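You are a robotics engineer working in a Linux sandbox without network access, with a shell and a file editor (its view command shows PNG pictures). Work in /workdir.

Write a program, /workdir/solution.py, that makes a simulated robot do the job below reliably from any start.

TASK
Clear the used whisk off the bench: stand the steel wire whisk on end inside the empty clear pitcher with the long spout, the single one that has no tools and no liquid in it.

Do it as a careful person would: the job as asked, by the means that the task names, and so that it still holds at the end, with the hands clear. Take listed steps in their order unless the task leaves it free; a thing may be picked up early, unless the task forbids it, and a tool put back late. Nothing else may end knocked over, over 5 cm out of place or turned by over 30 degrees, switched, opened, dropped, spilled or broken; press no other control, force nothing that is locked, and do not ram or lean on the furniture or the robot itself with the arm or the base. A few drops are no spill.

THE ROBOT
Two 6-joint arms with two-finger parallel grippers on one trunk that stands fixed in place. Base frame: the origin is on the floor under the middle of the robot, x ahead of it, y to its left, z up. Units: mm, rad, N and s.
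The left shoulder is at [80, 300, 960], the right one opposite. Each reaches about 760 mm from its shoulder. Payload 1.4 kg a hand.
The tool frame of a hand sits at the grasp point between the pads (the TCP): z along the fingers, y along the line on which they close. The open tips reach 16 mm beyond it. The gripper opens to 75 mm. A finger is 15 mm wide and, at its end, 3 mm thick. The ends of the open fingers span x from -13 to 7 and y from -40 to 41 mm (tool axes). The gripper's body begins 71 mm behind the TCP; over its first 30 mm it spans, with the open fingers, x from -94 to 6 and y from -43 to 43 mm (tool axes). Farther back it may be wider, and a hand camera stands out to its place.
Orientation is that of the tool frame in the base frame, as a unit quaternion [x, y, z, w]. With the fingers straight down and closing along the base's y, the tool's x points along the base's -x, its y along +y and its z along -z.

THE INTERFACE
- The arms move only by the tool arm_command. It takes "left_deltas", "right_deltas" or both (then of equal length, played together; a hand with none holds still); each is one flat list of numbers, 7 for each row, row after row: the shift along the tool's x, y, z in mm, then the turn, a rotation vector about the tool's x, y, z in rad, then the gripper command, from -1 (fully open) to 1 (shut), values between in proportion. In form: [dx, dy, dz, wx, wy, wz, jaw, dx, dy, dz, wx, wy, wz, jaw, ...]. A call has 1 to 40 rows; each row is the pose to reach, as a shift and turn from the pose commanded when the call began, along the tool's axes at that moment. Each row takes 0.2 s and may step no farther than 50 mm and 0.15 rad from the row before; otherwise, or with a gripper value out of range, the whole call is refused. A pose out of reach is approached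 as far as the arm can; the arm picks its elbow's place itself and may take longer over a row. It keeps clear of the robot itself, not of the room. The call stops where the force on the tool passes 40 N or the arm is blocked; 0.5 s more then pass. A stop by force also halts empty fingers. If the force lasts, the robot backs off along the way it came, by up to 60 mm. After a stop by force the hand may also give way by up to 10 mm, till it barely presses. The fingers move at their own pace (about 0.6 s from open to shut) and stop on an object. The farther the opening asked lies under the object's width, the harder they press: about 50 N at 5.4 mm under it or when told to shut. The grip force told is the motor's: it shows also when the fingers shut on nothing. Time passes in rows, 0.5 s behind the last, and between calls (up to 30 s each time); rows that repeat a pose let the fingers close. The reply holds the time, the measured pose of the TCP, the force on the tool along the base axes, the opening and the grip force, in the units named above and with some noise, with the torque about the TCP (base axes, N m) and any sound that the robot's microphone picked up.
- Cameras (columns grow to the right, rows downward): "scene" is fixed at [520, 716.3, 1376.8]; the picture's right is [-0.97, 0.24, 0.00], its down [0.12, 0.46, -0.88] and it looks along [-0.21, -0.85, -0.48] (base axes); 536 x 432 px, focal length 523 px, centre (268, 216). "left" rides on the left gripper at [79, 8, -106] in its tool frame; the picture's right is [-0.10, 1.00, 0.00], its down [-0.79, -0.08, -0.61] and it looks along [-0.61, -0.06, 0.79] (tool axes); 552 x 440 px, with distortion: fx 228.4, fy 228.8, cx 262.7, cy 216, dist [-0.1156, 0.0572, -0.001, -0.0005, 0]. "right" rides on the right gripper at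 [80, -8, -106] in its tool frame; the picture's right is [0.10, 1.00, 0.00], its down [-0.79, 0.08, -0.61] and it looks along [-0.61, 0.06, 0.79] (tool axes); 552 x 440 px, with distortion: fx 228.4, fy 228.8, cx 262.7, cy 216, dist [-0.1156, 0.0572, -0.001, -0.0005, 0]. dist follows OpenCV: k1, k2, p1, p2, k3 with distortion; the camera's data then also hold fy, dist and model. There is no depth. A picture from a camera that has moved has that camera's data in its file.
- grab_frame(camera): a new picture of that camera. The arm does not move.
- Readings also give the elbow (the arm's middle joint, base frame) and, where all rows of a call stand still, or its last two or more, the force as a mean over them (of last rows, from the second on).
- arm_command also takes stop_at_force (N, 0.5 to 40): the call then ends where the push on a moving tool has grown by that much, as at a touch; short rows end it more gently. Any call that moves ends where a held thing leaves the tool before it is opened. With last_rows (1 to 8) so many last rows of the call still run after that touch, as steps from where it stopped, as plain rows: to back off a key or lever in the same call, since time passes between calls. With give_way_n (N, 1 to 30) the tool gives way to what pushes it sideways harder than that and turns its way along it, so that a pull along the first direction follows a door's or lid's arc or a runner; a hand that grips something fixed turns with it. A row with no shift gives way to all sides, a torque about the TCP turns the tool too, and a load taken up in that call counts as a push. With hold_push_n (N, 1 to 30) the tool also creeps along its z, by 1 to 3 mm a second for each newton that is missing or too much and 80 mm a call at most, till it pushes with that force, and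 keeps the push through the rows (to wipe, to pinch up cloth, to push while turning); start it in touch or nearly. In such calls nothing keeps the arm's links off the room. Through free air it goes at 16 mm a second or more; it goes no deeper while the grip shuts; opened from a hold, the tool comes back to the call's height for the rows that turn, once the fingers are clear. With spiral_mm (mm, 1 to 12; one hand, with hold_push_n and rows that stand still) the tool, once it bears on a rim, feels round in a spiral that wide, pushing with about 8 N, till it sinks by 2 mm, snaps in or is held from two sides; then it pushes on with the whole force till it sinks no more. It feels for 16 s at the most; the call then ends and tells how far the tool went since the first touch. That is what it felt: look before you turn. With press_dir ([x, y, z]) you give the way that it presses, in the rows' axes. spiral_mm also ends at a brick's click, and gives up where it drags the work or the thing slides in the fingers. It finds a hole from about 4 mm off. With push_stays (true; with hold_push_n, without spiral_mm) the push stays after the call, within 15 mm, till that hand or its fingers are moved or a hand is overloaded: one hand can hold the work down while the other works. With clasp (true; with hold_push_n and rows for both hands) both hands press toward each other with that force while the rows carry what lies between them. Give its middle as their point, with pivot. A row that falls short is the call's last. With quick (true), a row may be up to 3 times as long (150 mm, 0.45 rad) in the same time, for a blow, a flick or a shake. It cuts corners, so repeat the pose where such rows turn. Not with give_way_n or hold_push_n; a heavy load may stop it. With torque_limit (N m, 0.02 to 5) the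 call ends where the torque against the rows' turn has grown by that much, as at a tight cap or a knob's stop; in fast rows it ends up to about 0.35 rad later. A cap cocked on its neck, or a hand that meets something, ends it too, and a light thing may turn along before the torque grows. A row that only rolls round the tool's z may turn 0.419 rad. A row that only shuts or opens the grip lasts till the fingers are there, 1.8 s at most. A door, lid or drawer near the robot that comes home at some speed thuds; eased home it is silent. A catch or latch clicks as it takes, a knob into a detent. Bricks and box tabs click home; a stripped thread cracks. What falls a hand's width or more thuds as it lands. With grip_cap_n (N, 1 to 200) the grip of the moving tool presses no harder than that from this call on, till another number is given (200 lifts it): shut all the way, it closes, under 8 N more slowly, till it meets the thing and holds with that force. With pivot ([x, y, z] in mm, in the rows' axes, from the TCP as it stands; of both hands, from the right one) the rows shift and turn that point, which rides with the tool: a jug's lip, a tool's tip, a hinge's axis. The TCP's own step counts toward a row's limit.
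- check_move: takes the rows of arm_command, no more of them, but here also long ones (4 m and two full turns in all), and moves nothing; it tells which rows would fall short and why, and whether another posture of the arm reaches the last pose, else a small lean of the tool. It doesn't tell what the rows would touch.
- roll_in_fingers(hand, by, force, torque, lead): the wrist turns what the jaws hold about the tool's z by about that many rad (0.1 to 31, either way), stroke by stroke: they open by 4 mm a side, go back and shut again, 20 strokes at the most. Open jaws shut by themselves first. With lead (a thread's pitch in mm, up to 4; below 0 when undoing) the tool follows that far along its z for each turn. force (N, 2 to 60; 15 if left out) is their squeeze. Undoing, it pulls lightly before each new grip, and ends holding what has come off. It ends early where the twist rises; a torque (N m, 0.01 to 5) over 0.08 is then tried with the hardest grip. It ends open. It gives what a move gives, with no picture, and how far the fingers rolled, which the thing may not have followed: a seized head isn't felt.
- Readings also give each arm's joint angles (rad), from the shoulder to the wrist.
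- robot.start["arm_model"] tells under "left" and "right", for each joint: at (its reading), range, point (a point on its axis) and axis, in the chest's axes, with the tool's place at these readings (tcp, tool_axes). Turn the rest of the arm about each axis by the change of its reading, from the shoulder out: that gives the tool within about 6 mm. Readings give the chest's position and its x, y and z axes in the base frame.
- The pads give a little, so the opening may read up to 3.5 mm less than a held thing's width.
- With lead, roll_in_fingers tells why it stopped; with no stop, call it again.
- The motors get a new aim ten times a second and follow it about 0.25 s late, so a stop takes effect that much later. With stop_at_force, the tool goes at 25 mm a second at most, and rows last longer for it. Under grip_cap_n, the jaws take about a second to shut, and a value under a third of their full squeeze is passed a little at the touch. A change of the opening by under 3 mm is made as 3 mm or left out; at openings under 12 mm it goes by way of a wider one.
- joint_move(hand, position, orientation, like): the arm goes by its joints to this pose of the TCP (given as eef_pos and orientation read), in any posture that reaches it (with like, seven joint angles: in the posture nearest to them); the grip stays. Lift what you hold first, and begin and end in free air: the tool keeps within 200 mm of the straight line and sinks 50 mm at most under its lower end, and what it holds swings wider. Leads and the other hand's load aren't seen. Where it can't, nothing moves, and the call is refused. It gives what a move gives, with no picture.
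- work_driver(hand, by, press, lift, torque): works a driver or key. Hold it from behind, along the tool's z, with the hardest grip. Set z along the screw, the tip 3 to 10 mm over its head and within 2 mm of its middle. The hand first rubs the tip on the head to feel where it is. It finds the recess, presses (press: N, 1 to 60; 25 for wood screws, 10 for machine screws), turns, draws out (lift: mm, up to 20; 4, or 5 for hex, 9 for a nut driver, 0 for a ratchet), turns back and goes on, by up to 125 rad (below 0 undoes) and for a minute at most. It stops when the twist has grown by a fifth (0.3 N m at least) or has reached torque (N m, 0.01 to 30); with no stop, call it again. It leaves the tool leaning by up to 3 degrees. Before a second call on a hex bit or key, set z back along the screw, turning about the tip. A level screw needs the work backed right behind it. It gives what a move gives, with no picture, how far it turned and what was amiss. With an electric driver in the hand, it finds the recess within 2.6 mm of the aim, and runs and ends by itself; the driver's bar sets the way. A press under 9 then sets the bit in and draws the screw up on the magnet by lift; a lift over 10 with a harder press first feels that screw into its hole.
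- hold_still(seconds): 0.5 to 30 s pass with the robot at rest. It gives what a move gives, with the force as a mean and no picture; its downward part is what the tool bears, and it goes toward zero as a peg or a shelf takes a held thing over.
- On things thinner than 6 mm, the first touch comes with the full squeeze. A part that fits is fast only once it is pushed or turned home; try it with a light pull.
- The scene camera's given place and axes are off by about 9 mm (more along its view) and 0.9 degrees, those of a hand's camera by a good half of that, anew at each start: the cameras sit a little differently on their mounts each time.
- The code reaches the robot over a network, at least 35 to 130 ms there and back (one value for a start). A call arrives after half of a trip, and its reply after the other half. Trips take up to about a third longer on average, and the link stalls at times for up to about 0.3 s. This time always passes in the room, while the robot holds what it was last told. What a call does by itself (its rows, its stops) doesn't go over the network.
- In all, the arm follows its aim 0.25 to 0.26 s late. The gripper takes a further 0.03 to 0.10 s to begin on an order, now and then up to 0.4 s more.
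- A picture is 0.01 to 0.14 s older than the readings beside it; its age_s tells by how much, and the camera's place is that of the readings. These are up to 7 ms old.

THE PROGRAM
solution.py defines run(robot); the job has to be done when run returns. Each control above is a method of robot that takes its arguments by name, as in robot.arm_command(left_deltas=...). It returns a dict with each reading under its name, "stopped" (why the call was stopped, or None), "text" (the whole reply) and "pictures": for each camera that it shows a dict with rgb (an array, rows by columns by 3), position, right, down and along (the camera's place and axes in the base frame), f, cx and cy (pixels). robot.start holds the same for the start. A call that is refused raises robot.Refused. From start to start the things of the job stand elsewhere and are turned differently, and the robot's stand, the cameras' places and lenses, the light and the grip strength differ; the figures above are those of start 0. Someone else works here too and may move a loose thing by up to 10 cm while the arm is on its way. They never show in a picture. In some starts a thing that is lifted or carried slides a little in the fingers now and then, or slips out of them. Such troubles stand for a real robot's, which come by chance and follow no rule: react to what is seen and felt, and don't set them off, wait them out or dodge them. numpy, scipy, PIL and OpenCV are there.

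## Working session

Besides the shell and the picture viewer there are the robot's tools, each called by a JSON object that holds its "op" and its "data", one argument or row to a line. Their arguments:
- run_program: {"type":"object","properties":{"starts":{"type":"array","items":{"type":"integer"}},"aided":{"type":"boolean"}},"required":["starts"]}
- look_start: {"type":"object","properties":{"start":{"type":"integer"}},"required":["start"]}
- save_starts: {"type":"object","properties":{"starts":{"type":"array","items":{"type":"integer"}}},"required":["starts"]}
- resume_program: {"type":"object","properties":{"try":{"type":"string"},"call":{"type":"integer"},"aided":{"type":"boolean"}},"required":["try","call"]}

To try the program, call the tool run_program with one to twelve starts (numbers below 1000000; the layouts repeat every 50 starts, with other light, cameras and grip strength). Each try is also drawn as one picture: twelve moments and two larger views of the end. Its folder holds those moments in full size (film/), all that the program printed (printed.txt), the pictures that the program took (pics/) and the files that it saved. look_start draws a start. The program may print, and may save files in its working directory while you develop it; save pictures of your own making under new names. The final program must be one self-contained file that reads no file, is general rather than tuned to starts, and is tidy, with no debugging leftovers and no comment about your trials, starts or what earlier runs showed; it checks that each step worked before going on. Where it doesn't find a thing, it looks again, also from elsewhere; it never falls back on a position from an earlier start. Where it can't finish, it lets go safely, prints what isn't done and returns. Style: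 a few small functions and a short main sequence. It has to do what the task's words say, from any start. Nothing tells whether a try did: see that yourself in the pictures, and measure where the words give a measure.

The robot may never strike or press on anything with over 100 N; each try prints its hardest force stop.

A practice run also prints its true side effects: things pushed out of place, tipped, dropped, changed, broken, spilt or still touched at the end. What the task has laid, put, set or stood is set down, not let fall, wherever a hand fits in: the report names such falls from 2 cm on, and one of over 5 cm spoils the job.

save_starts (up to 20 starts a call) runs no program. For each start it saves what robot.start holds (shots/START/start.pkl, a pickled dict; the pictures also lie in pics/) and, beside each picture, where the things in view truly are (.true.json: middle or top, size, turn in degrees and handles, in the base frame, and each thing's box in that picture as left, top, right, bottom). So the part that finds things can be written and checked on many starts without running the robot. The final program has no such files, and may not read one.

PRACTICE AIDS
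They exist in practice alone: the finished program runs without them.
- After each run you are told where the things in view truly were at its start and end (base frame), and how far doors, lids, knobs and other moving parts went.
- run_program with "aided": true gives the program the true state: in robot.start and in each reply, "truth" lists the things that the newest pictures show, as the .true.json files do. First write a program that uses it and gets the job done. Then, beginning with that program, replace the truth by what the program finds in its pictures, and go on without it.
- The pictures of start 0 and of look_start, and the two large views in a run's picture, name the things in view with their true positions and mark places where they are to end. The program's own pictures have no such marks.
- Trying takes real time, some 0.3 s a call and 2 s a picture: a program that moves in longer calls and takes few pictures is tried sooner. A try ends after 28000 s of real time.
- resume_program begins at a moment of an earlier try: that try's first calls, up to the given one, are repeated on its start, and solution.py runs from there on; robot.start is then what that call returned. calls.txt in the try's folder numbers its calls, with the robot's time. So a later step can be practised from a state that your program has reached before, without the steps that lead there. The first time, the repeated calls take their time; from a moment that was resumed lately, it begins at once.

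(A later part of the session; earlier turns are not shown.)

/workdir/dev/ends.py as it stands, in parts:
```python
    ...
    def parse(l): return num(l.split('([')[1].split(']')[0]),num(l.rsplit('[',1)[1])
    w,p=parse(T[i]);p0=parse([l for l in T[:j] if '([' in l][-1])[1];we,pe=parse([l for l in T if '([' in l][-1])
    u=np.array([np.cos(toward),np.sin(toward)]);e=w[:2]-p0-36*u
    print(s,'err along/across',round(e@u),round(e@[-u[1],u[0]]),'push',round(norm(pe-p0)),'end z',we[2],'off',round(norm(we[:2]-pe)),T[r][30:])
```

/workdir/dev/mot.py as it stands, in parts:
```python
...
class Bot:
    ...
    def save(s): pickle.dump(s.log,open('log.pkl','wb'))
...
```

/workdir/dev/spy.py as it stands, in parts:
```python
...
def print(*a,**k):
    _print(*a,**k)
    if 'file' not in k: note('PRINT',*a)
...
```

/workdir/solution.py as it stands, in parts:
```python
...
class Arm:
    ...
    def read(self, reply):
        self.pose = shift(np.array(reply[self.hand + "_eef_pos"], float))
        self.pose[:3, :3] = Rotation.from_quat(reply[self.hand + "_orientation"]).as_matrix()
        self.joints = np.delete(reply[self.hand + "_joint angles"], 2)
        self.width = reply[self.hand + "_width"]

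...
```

View /workdir/view/a.png

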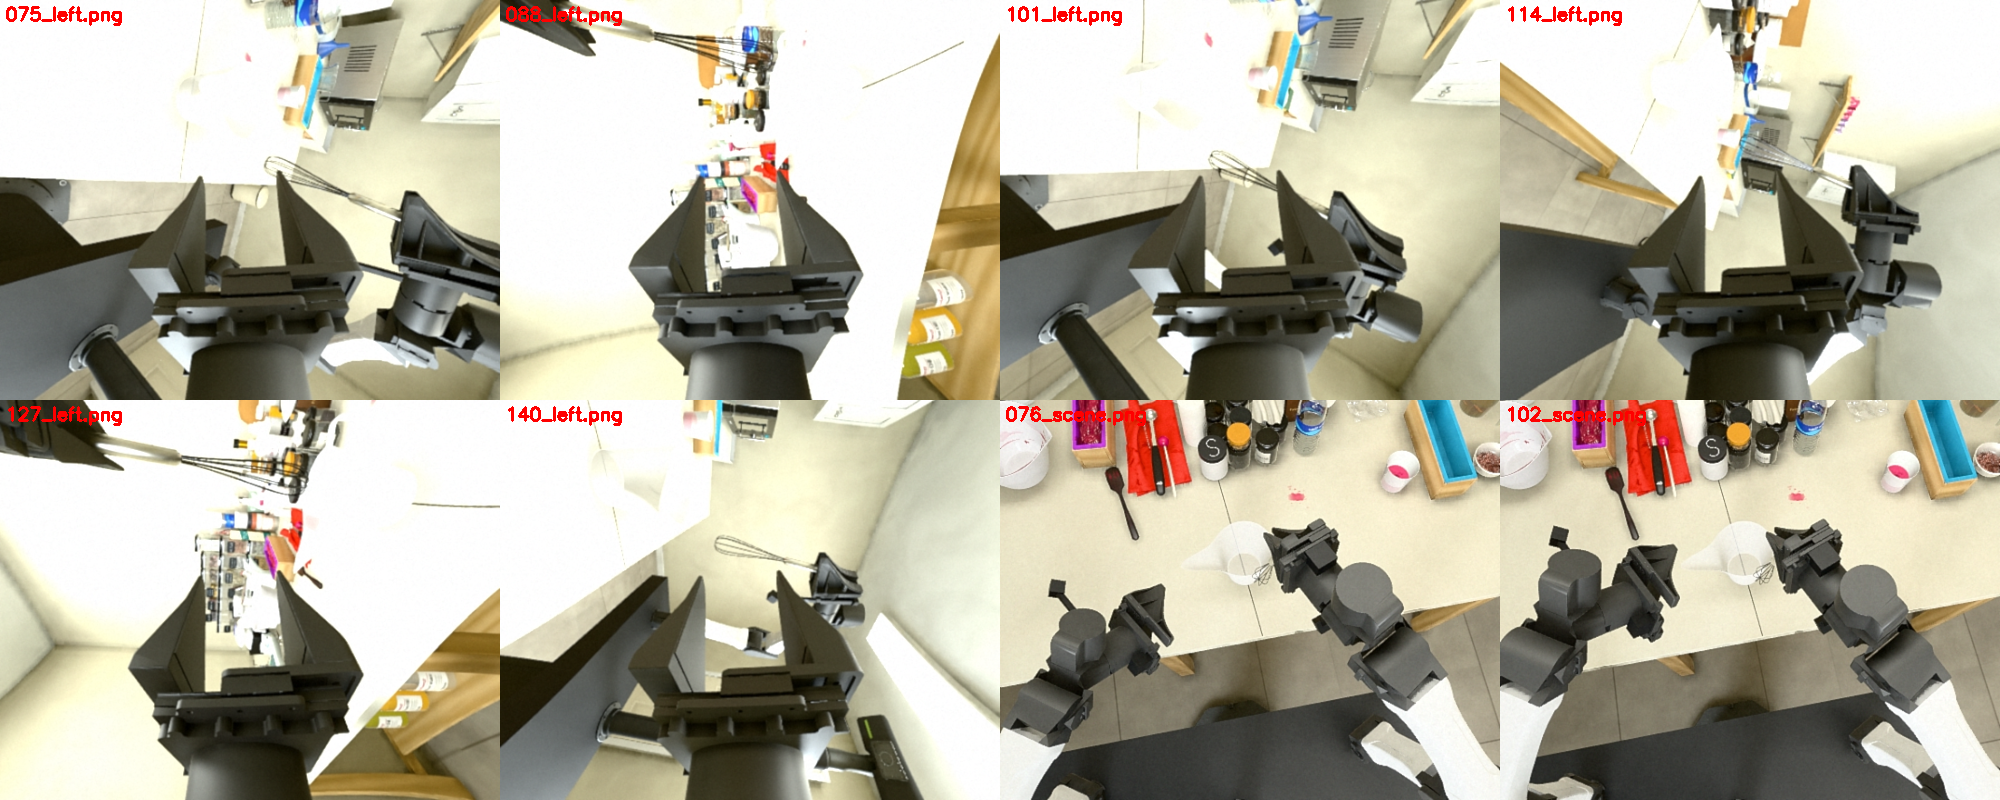

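```bash
cd /workdir && python - <<'EOF'
import cv2, numpy as np
sel=['404/024_left','404/059_right','404/066_right','404/073_right','408/015_left','408/018_left','408/020_left','408/024_left','408/085_left','408/088_left','408/090_left','408/093_left']
ims=[]
for f in sel:
    s,n=f.split('/');im=cv2.resize(cv2.imread(f'/workdir/runs/028_start{s}/pics/{n}.png'),(440,352));cv2.putText(im,f,(5,20),0,0.6,(0,0,255),2);ims.append(im)
cv2.imwrite('/workdir/view/a.png',np.vstack([np.hstack(ims[k:k+4]) for k in range(0,12,4)]))
EOF
```

```text
(no output)
```

View /workdir/view/a.png

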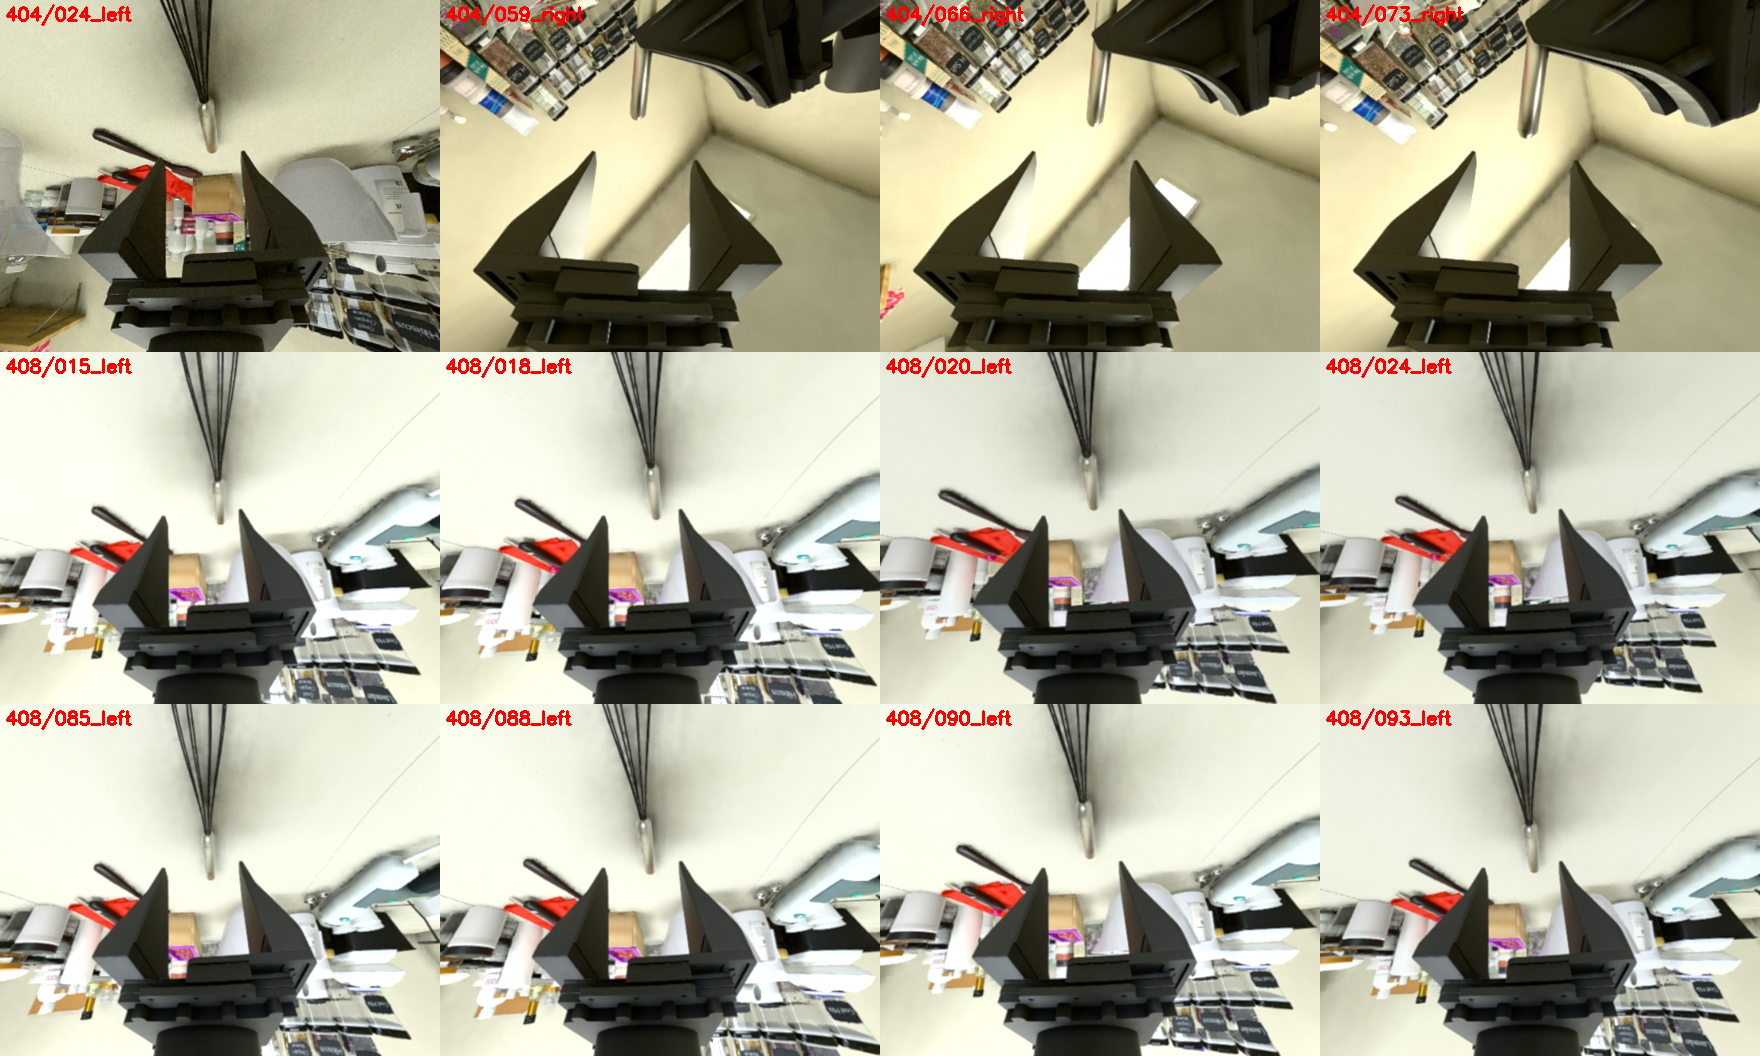

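```bash
cd /workdir && cmp solution.py old/final_v20.py && echo same_as_final && wc -l solution.py && grep -nE "open\(|pickle|truth|\.json|imwrite|np\.save|np\.load|start ?[0-9]+|trial|TODO|debug" solution.py; python3 -c "import ast;ast.parse(open('solution.py').read());print('parses')"
```

```text
same_as_final
1049 solution.py
parses
```

{"op": "run_program", "data": {
  "starts": [410,411,456,458,420,430,444,446,412,413,414,415],
  "aided": false
}}

```text
start 410: the program ran to its end; ended at 136 s after 103 calls; force stops 0; side effects: none; picture: runs/029_start410/film.png
truly, at the start (base frame, mm): whisk middle [431.0, 197.0, 912.0], turned 126.0 degrees; tall pitcher top [560.0, -50.0, 904.0], turned 0.0 degrees; colour cup middle [650.0, -560.0, 939.0], turned -90.0 degrees; long spout pitcher middle [577.0, -50.0, 974.0], turned 0.0 degrees
truly, at the end (base frame, mm): whisk middle [515.0, -61.0, 1014.0], turned -162.0 degrees; tall pitcher top [560.0, -50.0, 904.0], turned 0.0 degrees; long spout pitcher middle [577.0, -50.0, 974.0], turned 0.0 degrees
truly, parts that move: scoop release wire turns from 0 (shut) to 2 (open) degrees: -0 at the start, -0 to -0 on the way, -0 at the end
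The whisk stands in the pitcher.

start 411: the program ran to its end; ended at 111 s after 88 calls; force stops 0; side effects: none; picture: runs/029_start411/film.png
truly, at the start (base frame, mm): whisk middle [405.0, 204.0, 912.0], turned -82.0 degrees; tall pitcher top [558.0, -18.0, 904.0], turned 68.0 degrees; long spout pitcher middle [564.0, -2.0, 974.0], turned 68.0 degrees; colour cup middle [650.0, -460.0, 939.0], turned -90.0 degrees; black spatula middle [709.0, 197.0, 905.0], turned 11.0 degrees
truly, at the end (base frame, mm): whisk middle [541.0, -64.0, 1016.0], turned -122.0 degrees; tall pitcher top [558.0, -18.0, 904.0], turned 68.0 degrees; long spout pitcher middle [564.0, -2.0, 974.0], turned 68.0 degrees
The whisk stands in the pitcher.

start 456: the program ran to its end; ended at 142 s after 104 calls; force stops 0; side effects: none; picture: runs/029_start456/film.png
truly, at the start (base frame, mm): whisk middle [587.0, 281.0, 912.0], turned 100.0 degrees; tall pitcher top [672.0, -254.0, 904.0], turned -173.0 degrees; long spout pitcher middle [655.0, -256.0, 974.0], turned -173.0 degrees; batter jug middle [615.0, 670.0, 980.0], turned -70.0 degrees
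truly, at the end (base frame, mm): whisk middle [675.0, -208.0, 1014.0], turned 94.0 degrees; tall pitcher top [672.0, -254.0, 904.0], turned -173.0 degrees; long spout pitcher middle [655.0, -256.0, 974.0], turned -173.0 degrees
truly, parts that move: thermometer button slides from 0 (shut) to 2 (open) mm: -0 at the start, -0 to -0 on the way, -0 at the end; blender button slides from 0 (shut) to 2 (open) mm: -0 at the start, -0 to -0 on the way, -0 at the end
The whisk stands in the pitcher.

start 458: the program ran to its end; ended at 132 s after 98 calls; force stops 0; side effects: none; picture: runs/029_start458/film.png
truly, at the start (base frame, mm): whisk middle [558.0, 346.0, 912.0], turned -2.0 degrees; tall pitcher top [568.0, -59.0, 904.0], turned -99.0 degrees; colour cup middle [650.0, -460.0, 939.0], turned -90.0 degrees; black spatula middle [709.0, 197.0, 905.0], turned 11.0 degrees
truly, at the end (base frame, mm): whisk middle [575.0, -10.0, 1016.0], turned 93.0 degrees; tall pitcher top [568.0, -59.0, 904.0], turned -99.0 degrees; long spout pitcher middle [565.0, -76.0, 974.0], turned -99.0 degrees
truly, parts that move: blender button slides from 0 (shut) to 2 (open) mm: -0 at the start, -0 to -0 on the way, -0 at the end; scoop release wire turns from 0 (shut) to 2 (open) degrees: -0 at the start, -0 to -0 on the way, -0 at the end; thermometer button slides from 0 (shut) to 2 (open) mm: -0 at the start, -0 to -0 on the way, -0 at the end
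The whisk stands in the pitcher.

start 420: the program ran to its end; ended at 226 s after 171 calls; force stops 0; side effects: none; picture: runs/029_start420/film.png
truly, at the start (base frame, mm): whisk middle [522.0, 29.0, 912.0], turned -86.0 degrees; tall pitcher top [710.0, -100.0, 904.0], turned 0.0 degrees; long spout pitcher middle [727.0, -100.0, 974.0], turned 0.0 degrees
truly, at the end (base frame, mm): whisk middle [667.0, -101.0, 1012.0], turned -177.0 degrees; tall pitcher top [710.0, -100.0, 904.0], turned 0.0 degrees
truly, parts that move: scoop release wire turns from 0 (shut) to 2 (open) degrees: -0 at the start, -0 to -0 on the way, -0 at the end
Setback: the whisk left the left hand
Setback: the whisk left the left hand
The whisk stands in the pitcher.

start 430: the program ran to its end; ended at 134 s after 99 calls; force stops 0; side effects: none; picture: runs/029_start430/film.png
truly, at the start (base frame, mm): whisk middle [408.0, 90.0, 912.0], turned -90.0 degrees; tall pitcher top [522.0, 75.0, 904.0], turned 96.0 degrees; long spout pitcher middle [520.0, 92.0, 974.0], turned 96.0 degrees; colour cup middle [650.0, -560.0, 939.0], turned -90.0 degrees
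truly, at the end (base frame, mm): whisk middle [521.0, 27.0, 1016.0], turned -103.0 degrees; tall pitcher top [522.0, 75.0, 904.0], turned 96.0 degrees; long spout pitcher middle [520.0, 92.0, 974.0], turned 96.0 degrees
The whisk stands in the pitcher.

start 444: the program ran to its end; ended at 117 s after 89 calls; force stops 0; side effects: none; picture: runs/029_start444/film.png
truly, at the start (base frame, mm): whisk middle [618.0, 151.0, 912.0], turned -67.0 degrees; long spout pitcher middle [577.0, -196.0, 974.0], turned -161.0 degrees
truly, at the end (base frame, mm): whisk middle [611.0, -145.0, 1014.0], turned 85.0 degrees; tall pitcher top [593.0, -190.0, 904.0], turned -161.0 degrees; long spout pitcher middle [577.0, -196.0, 974.0], turned -161.0 degrees
The whisk stands in the pitcher.

start 446: the program ran to its end; ended at 134 s after 103 calls; force stops 0; side effects: none; picture: runs/029_start446/film.png
truly, at the start (base frame, mm): whisk middle [525.0, 80.0, 912.0], turned -95.0 degrees; tall pitcher top [689.0, -139.0, 904.0], turned 40.0 degrees; long spout pitcher middle [702.0, -128.0, 974.0], turned 40.0 degrees
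truly, at the end (base frame, mm): whisk middle [650.0, -165.0, 1015.0], turned -154.0 degrees; tall pitcher top [689.0, -139.0, 904.0], turned 40.0 degrees
The whisk stands in the pitcher.

start 412: the program ran to its end; ended at 113 s after 90 calls; force stops 0; side effects: none; picture: runs/029_start412/film.png
truly, at the start (base frame, mm): whisk middle [549.0, 51.0, 912.0], turned -16.0 degrees; tall pitcher top [460.0, -152.0, 904.0], turned -142.0 degrees; batter jug middle [465.0, 620.0, 980.0], turned -70.0 degrees; long spout pitcher middle [447.0, -163.0, 974.0], turned -142.0 degrees; infrared thermometer middle [710.0, 390.0, 916.0], turned -78.0 degrees
truly, at the end (base frame, mm): whisk middle [502.0, -126.0, 1017.0], turned 33.0 degrees; tall pitcher top [460.0, -152.0, 904.0], turned -142.0 degrees; long spout pitcher middle [447.0, -163.0, 974.0], turned -142.0 degrees; batter jug middle [465.0, 620.0, 980.0], turned -70.0 degrees
truly, parts that move: blender button slides from 0 (shut) to 2 (open) mm: -0 at the start, -0 to -0 on the way, -0 at the end; scoop release wire turns from 0 (shut) to 2 (open) degrees: -0 at the start, -0 to -0 on the way, -0 at the end; thermometer button slides from 0 (shut) to 2 (open) mm: -0 at the start, -0 to -0 on the way, -0 at the end
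The whisk stands in the pitcher.

start 413: the program ran to its end; ended at 176 s after 125 calls; force stops 0; side effects: none; picture: runs/029_start413/film.png
truly, at the start (base frame, mm): whisk middle [493.0, 397.0, 912.0], turned 45.0 degrees; tall pitcher top [437.0, -51.0, 904.0], turned 160.0 degrees; colour cup middle [650.0, -510.0, 939.0], turned -90.0 degrees; batter jug middle [465.0, 870.0, 980.0], turned -70.0 degrees
truly, at the end (base frame, mm): whisk middle [461.0, -94.0, 1017.0], turned -55.0 degrees; tall pitcher top [437.0, -51.0, 904.0], turned 160.0 degrees; long spout pitcher middle [421.0, -45.0, 974.0], turned 160.0 degrees
truly, parts that move: blender button slides from 0 (shut) to 2 (open) mm: -0 at the start, -0 to -0 on the way, -0 at the end; thermometer button slides from 0 (shut) to 2 (open) mm: -0 at the start, -0 to -0 on the way, -0 at the end
The whisk stands in the pitcher.

start 414: the program ran to its end; ended at 116 s after 91 calls; force stops 0; side effects: none; picture: runs/029_start414/film.png
truly, at the start (base frame, mm): whisk middle [466.0, 156.0, 912.0], turned 37.0 degrees; tall pitcher top [542.0, -209.0, 904.0], turned -13.0 degrees; long spout pitcher middle [559.0, -213.0, 974.0], turned -13.0 degrees
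truly, at the end (base frame, mm): whisk middle [496.0, -208.0, 1014.0], turned 179.0 degrees; tall pitcher top [542.0, -209.0, 904.0], turned -13.0 degrees; long spout pitcher middle [558.0, -213.0, 974.0], turned -13.0 degrees
truly, parts that move: blender button slides from 0 (shut) to 2 (open) mm: -0 at the start, -0 to -0 on the way, -0 at the end; scoop release wire turns from 0 (shut) to 2 (open) degrees: -0 at the start, -0 to -0 on the way, -0 at the end
The whisk stands in the pitcher.

start 415: the program ran to its end; ended at 130 s after 100 calls; force stops 0; side effects: none; picture: runs/029_start415/film.png
truly, at the start (base frame, mm): whisk middle [508.0, 225.0, 912.0], turned -74.0 degrees; tall pitcher top [456.0, -34.0, 904.0], turned -57.0 degrees; long spout pitcher middle [465.0, -48.0, 974.0], turned -57.0 degrees; colour cup middle [650.0, -560.0, 939.0], turned -90.0 degrees
truly, at the end (base frame, mm): whisk middle [432.0, 8.0, 1014.0], turned 144.0 degrees; tall pitcher top [456.0, -34.0, 904.0], turned -57.0 degrees; long spout pitcher middle [465.0, -48.0, 974.0], turned -57.0 degrees
truly, parts that move: scoop release wire turns from 0 (shut) to 2 (open) degrees: -0 at the start, -0 to -0 on the way, -0 at the end; blender button slides from 0 (shut) to 2 (open) mm: -0 at the start, -0 to -0 on the way, -0 at the end
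The whisk stands in the pitcher.
```

```bash
cd /workdir && cmp solution.py old/final_v20.py && echo same_as_final; ls runs/029_start420 runs/029_start420/film; for s in 410 411 456 458 420 430 444 446 412 413 414 415; do echo "== $s"; cat runs/029_start$s/printed.txt; done
python3 - <<'E'
from PIL import Image
print(Image.open('/workdir/runs/029_start420/film.png').size)
E
```

```text
same_as_final
runs/029_start420:
calls.txt
film
film.png
pics
printed.txt
solution.py

runs/029_start420/film:
00_0s.png
01_17s.png
02_38s.png
03_57s.png
04_78s.png
05_99s.png
06_116s.png
07_133s.png
08_164s.png
09_194s.png
10_208s.png
11_226s.png
== 410
The whisk stands in the pitcher.
== 411
The whisk stands in the pitcher.
== 456
The whisk stands in the pitcher.
== 458
The whisk stands in the pitcher.
== 420
Setback: the whisk left the left hand
Setback: the whisk left the left hand
The whisk stands in the pitcher.
== 430
The whisk stands in the pitcher.
== 444
The whisk stands in the pitcher.
== 446
The whisk stands in the pitcher.
== 412
The whisk stands in the pitcher.
== 413
The whisk stands in the pitcher.
== 414
The whisk stands in the pitcher.
== 415
The whisk stands in the pitcher.
(1280, 1000)
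```

View /workdir/runs/029_start420/film.png

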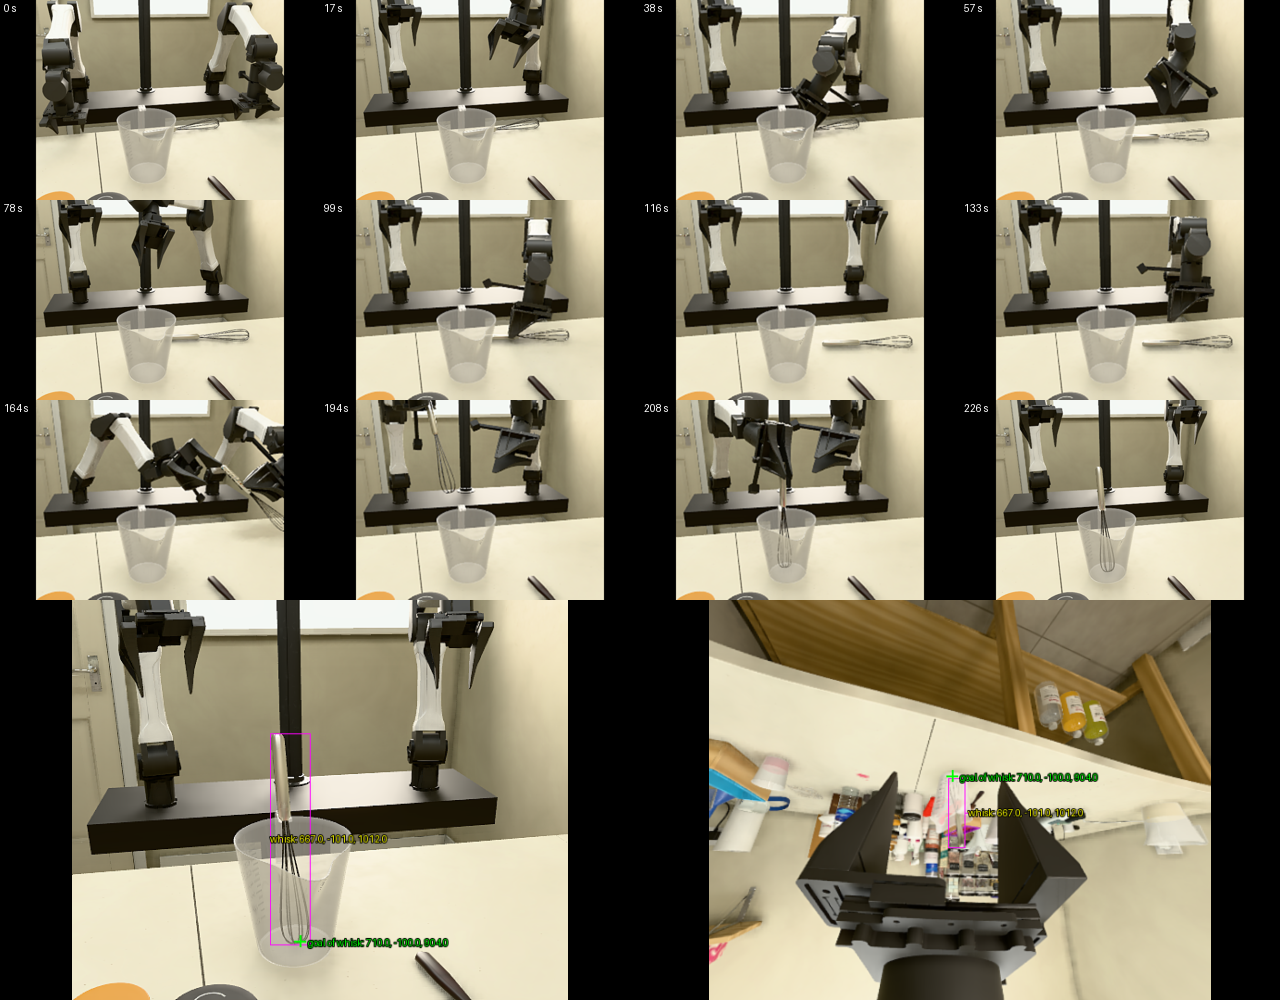

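```bash
cd /workdir && python3 - <<'E'
from PIL import Image, ImageDraw
import glob
S=[410,411,456,458,420,430,444,446,412,413,414,415]
W,H=372,300
im=Image.new('RGB',(4*W,3*H))
for i,s in enumerate(S):
    f=sorted(glob.glob(f'runs/029_start{s}/film/*.png'))[-1]
    t=Image.open(f).convert('RGB').resize((W,H))
    d=ImageDraw.Draw(t); d.rectangle((0,0,30,14),fill='black'); d.text((3,2),str(s),fill='yellow')
    im.paste(t,((i%4)*W,(i//4)*H))
im.save('view/ends_029.png')
E
```

```text
(no output)
```

View /workdir/view/ends_029.png

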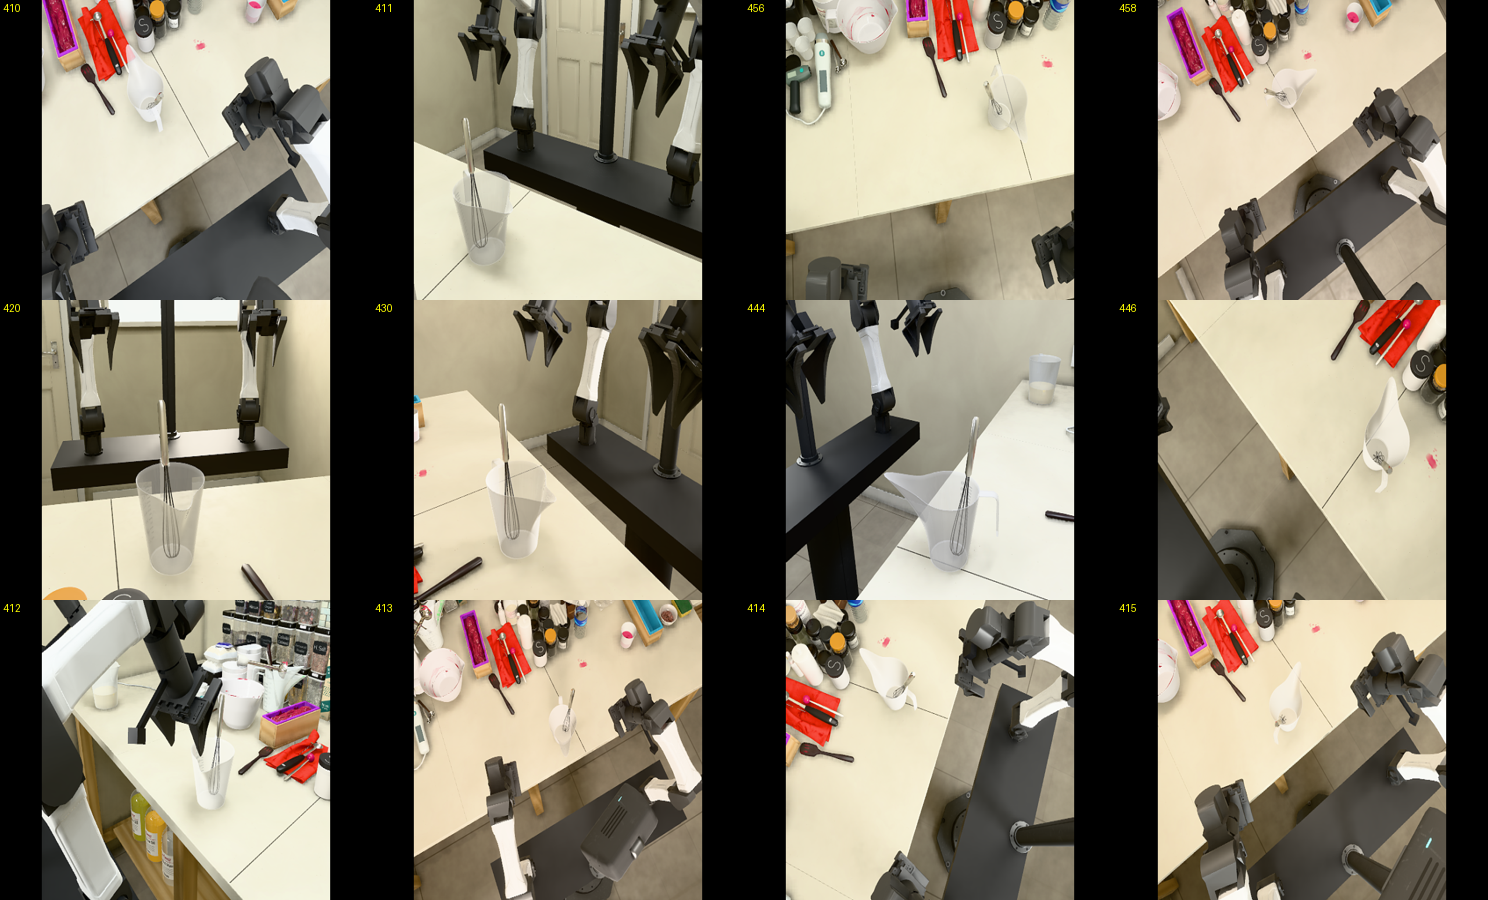

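View /workdir/runs/029_start413/film.png

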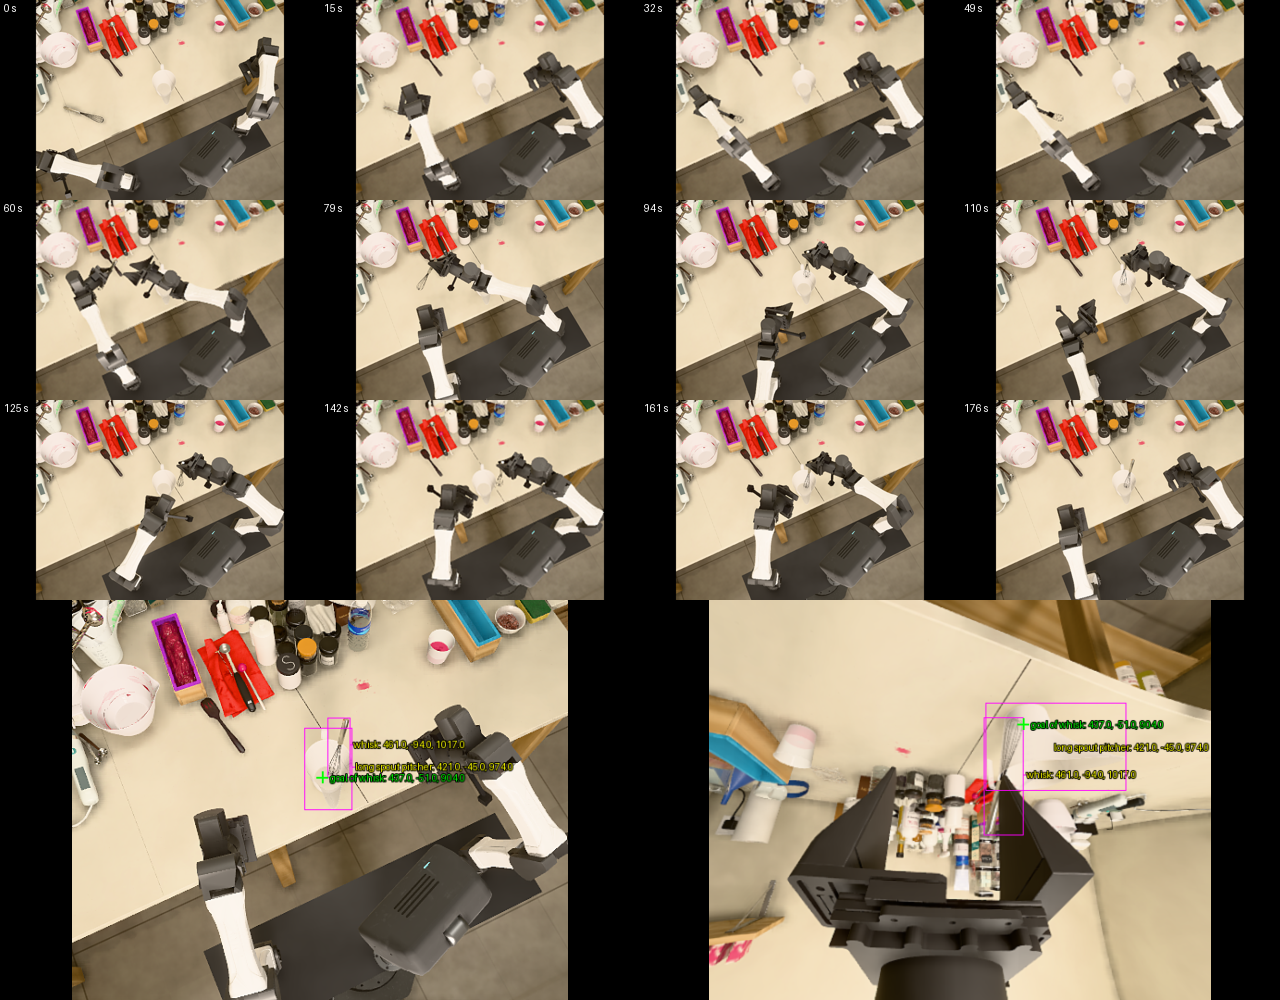

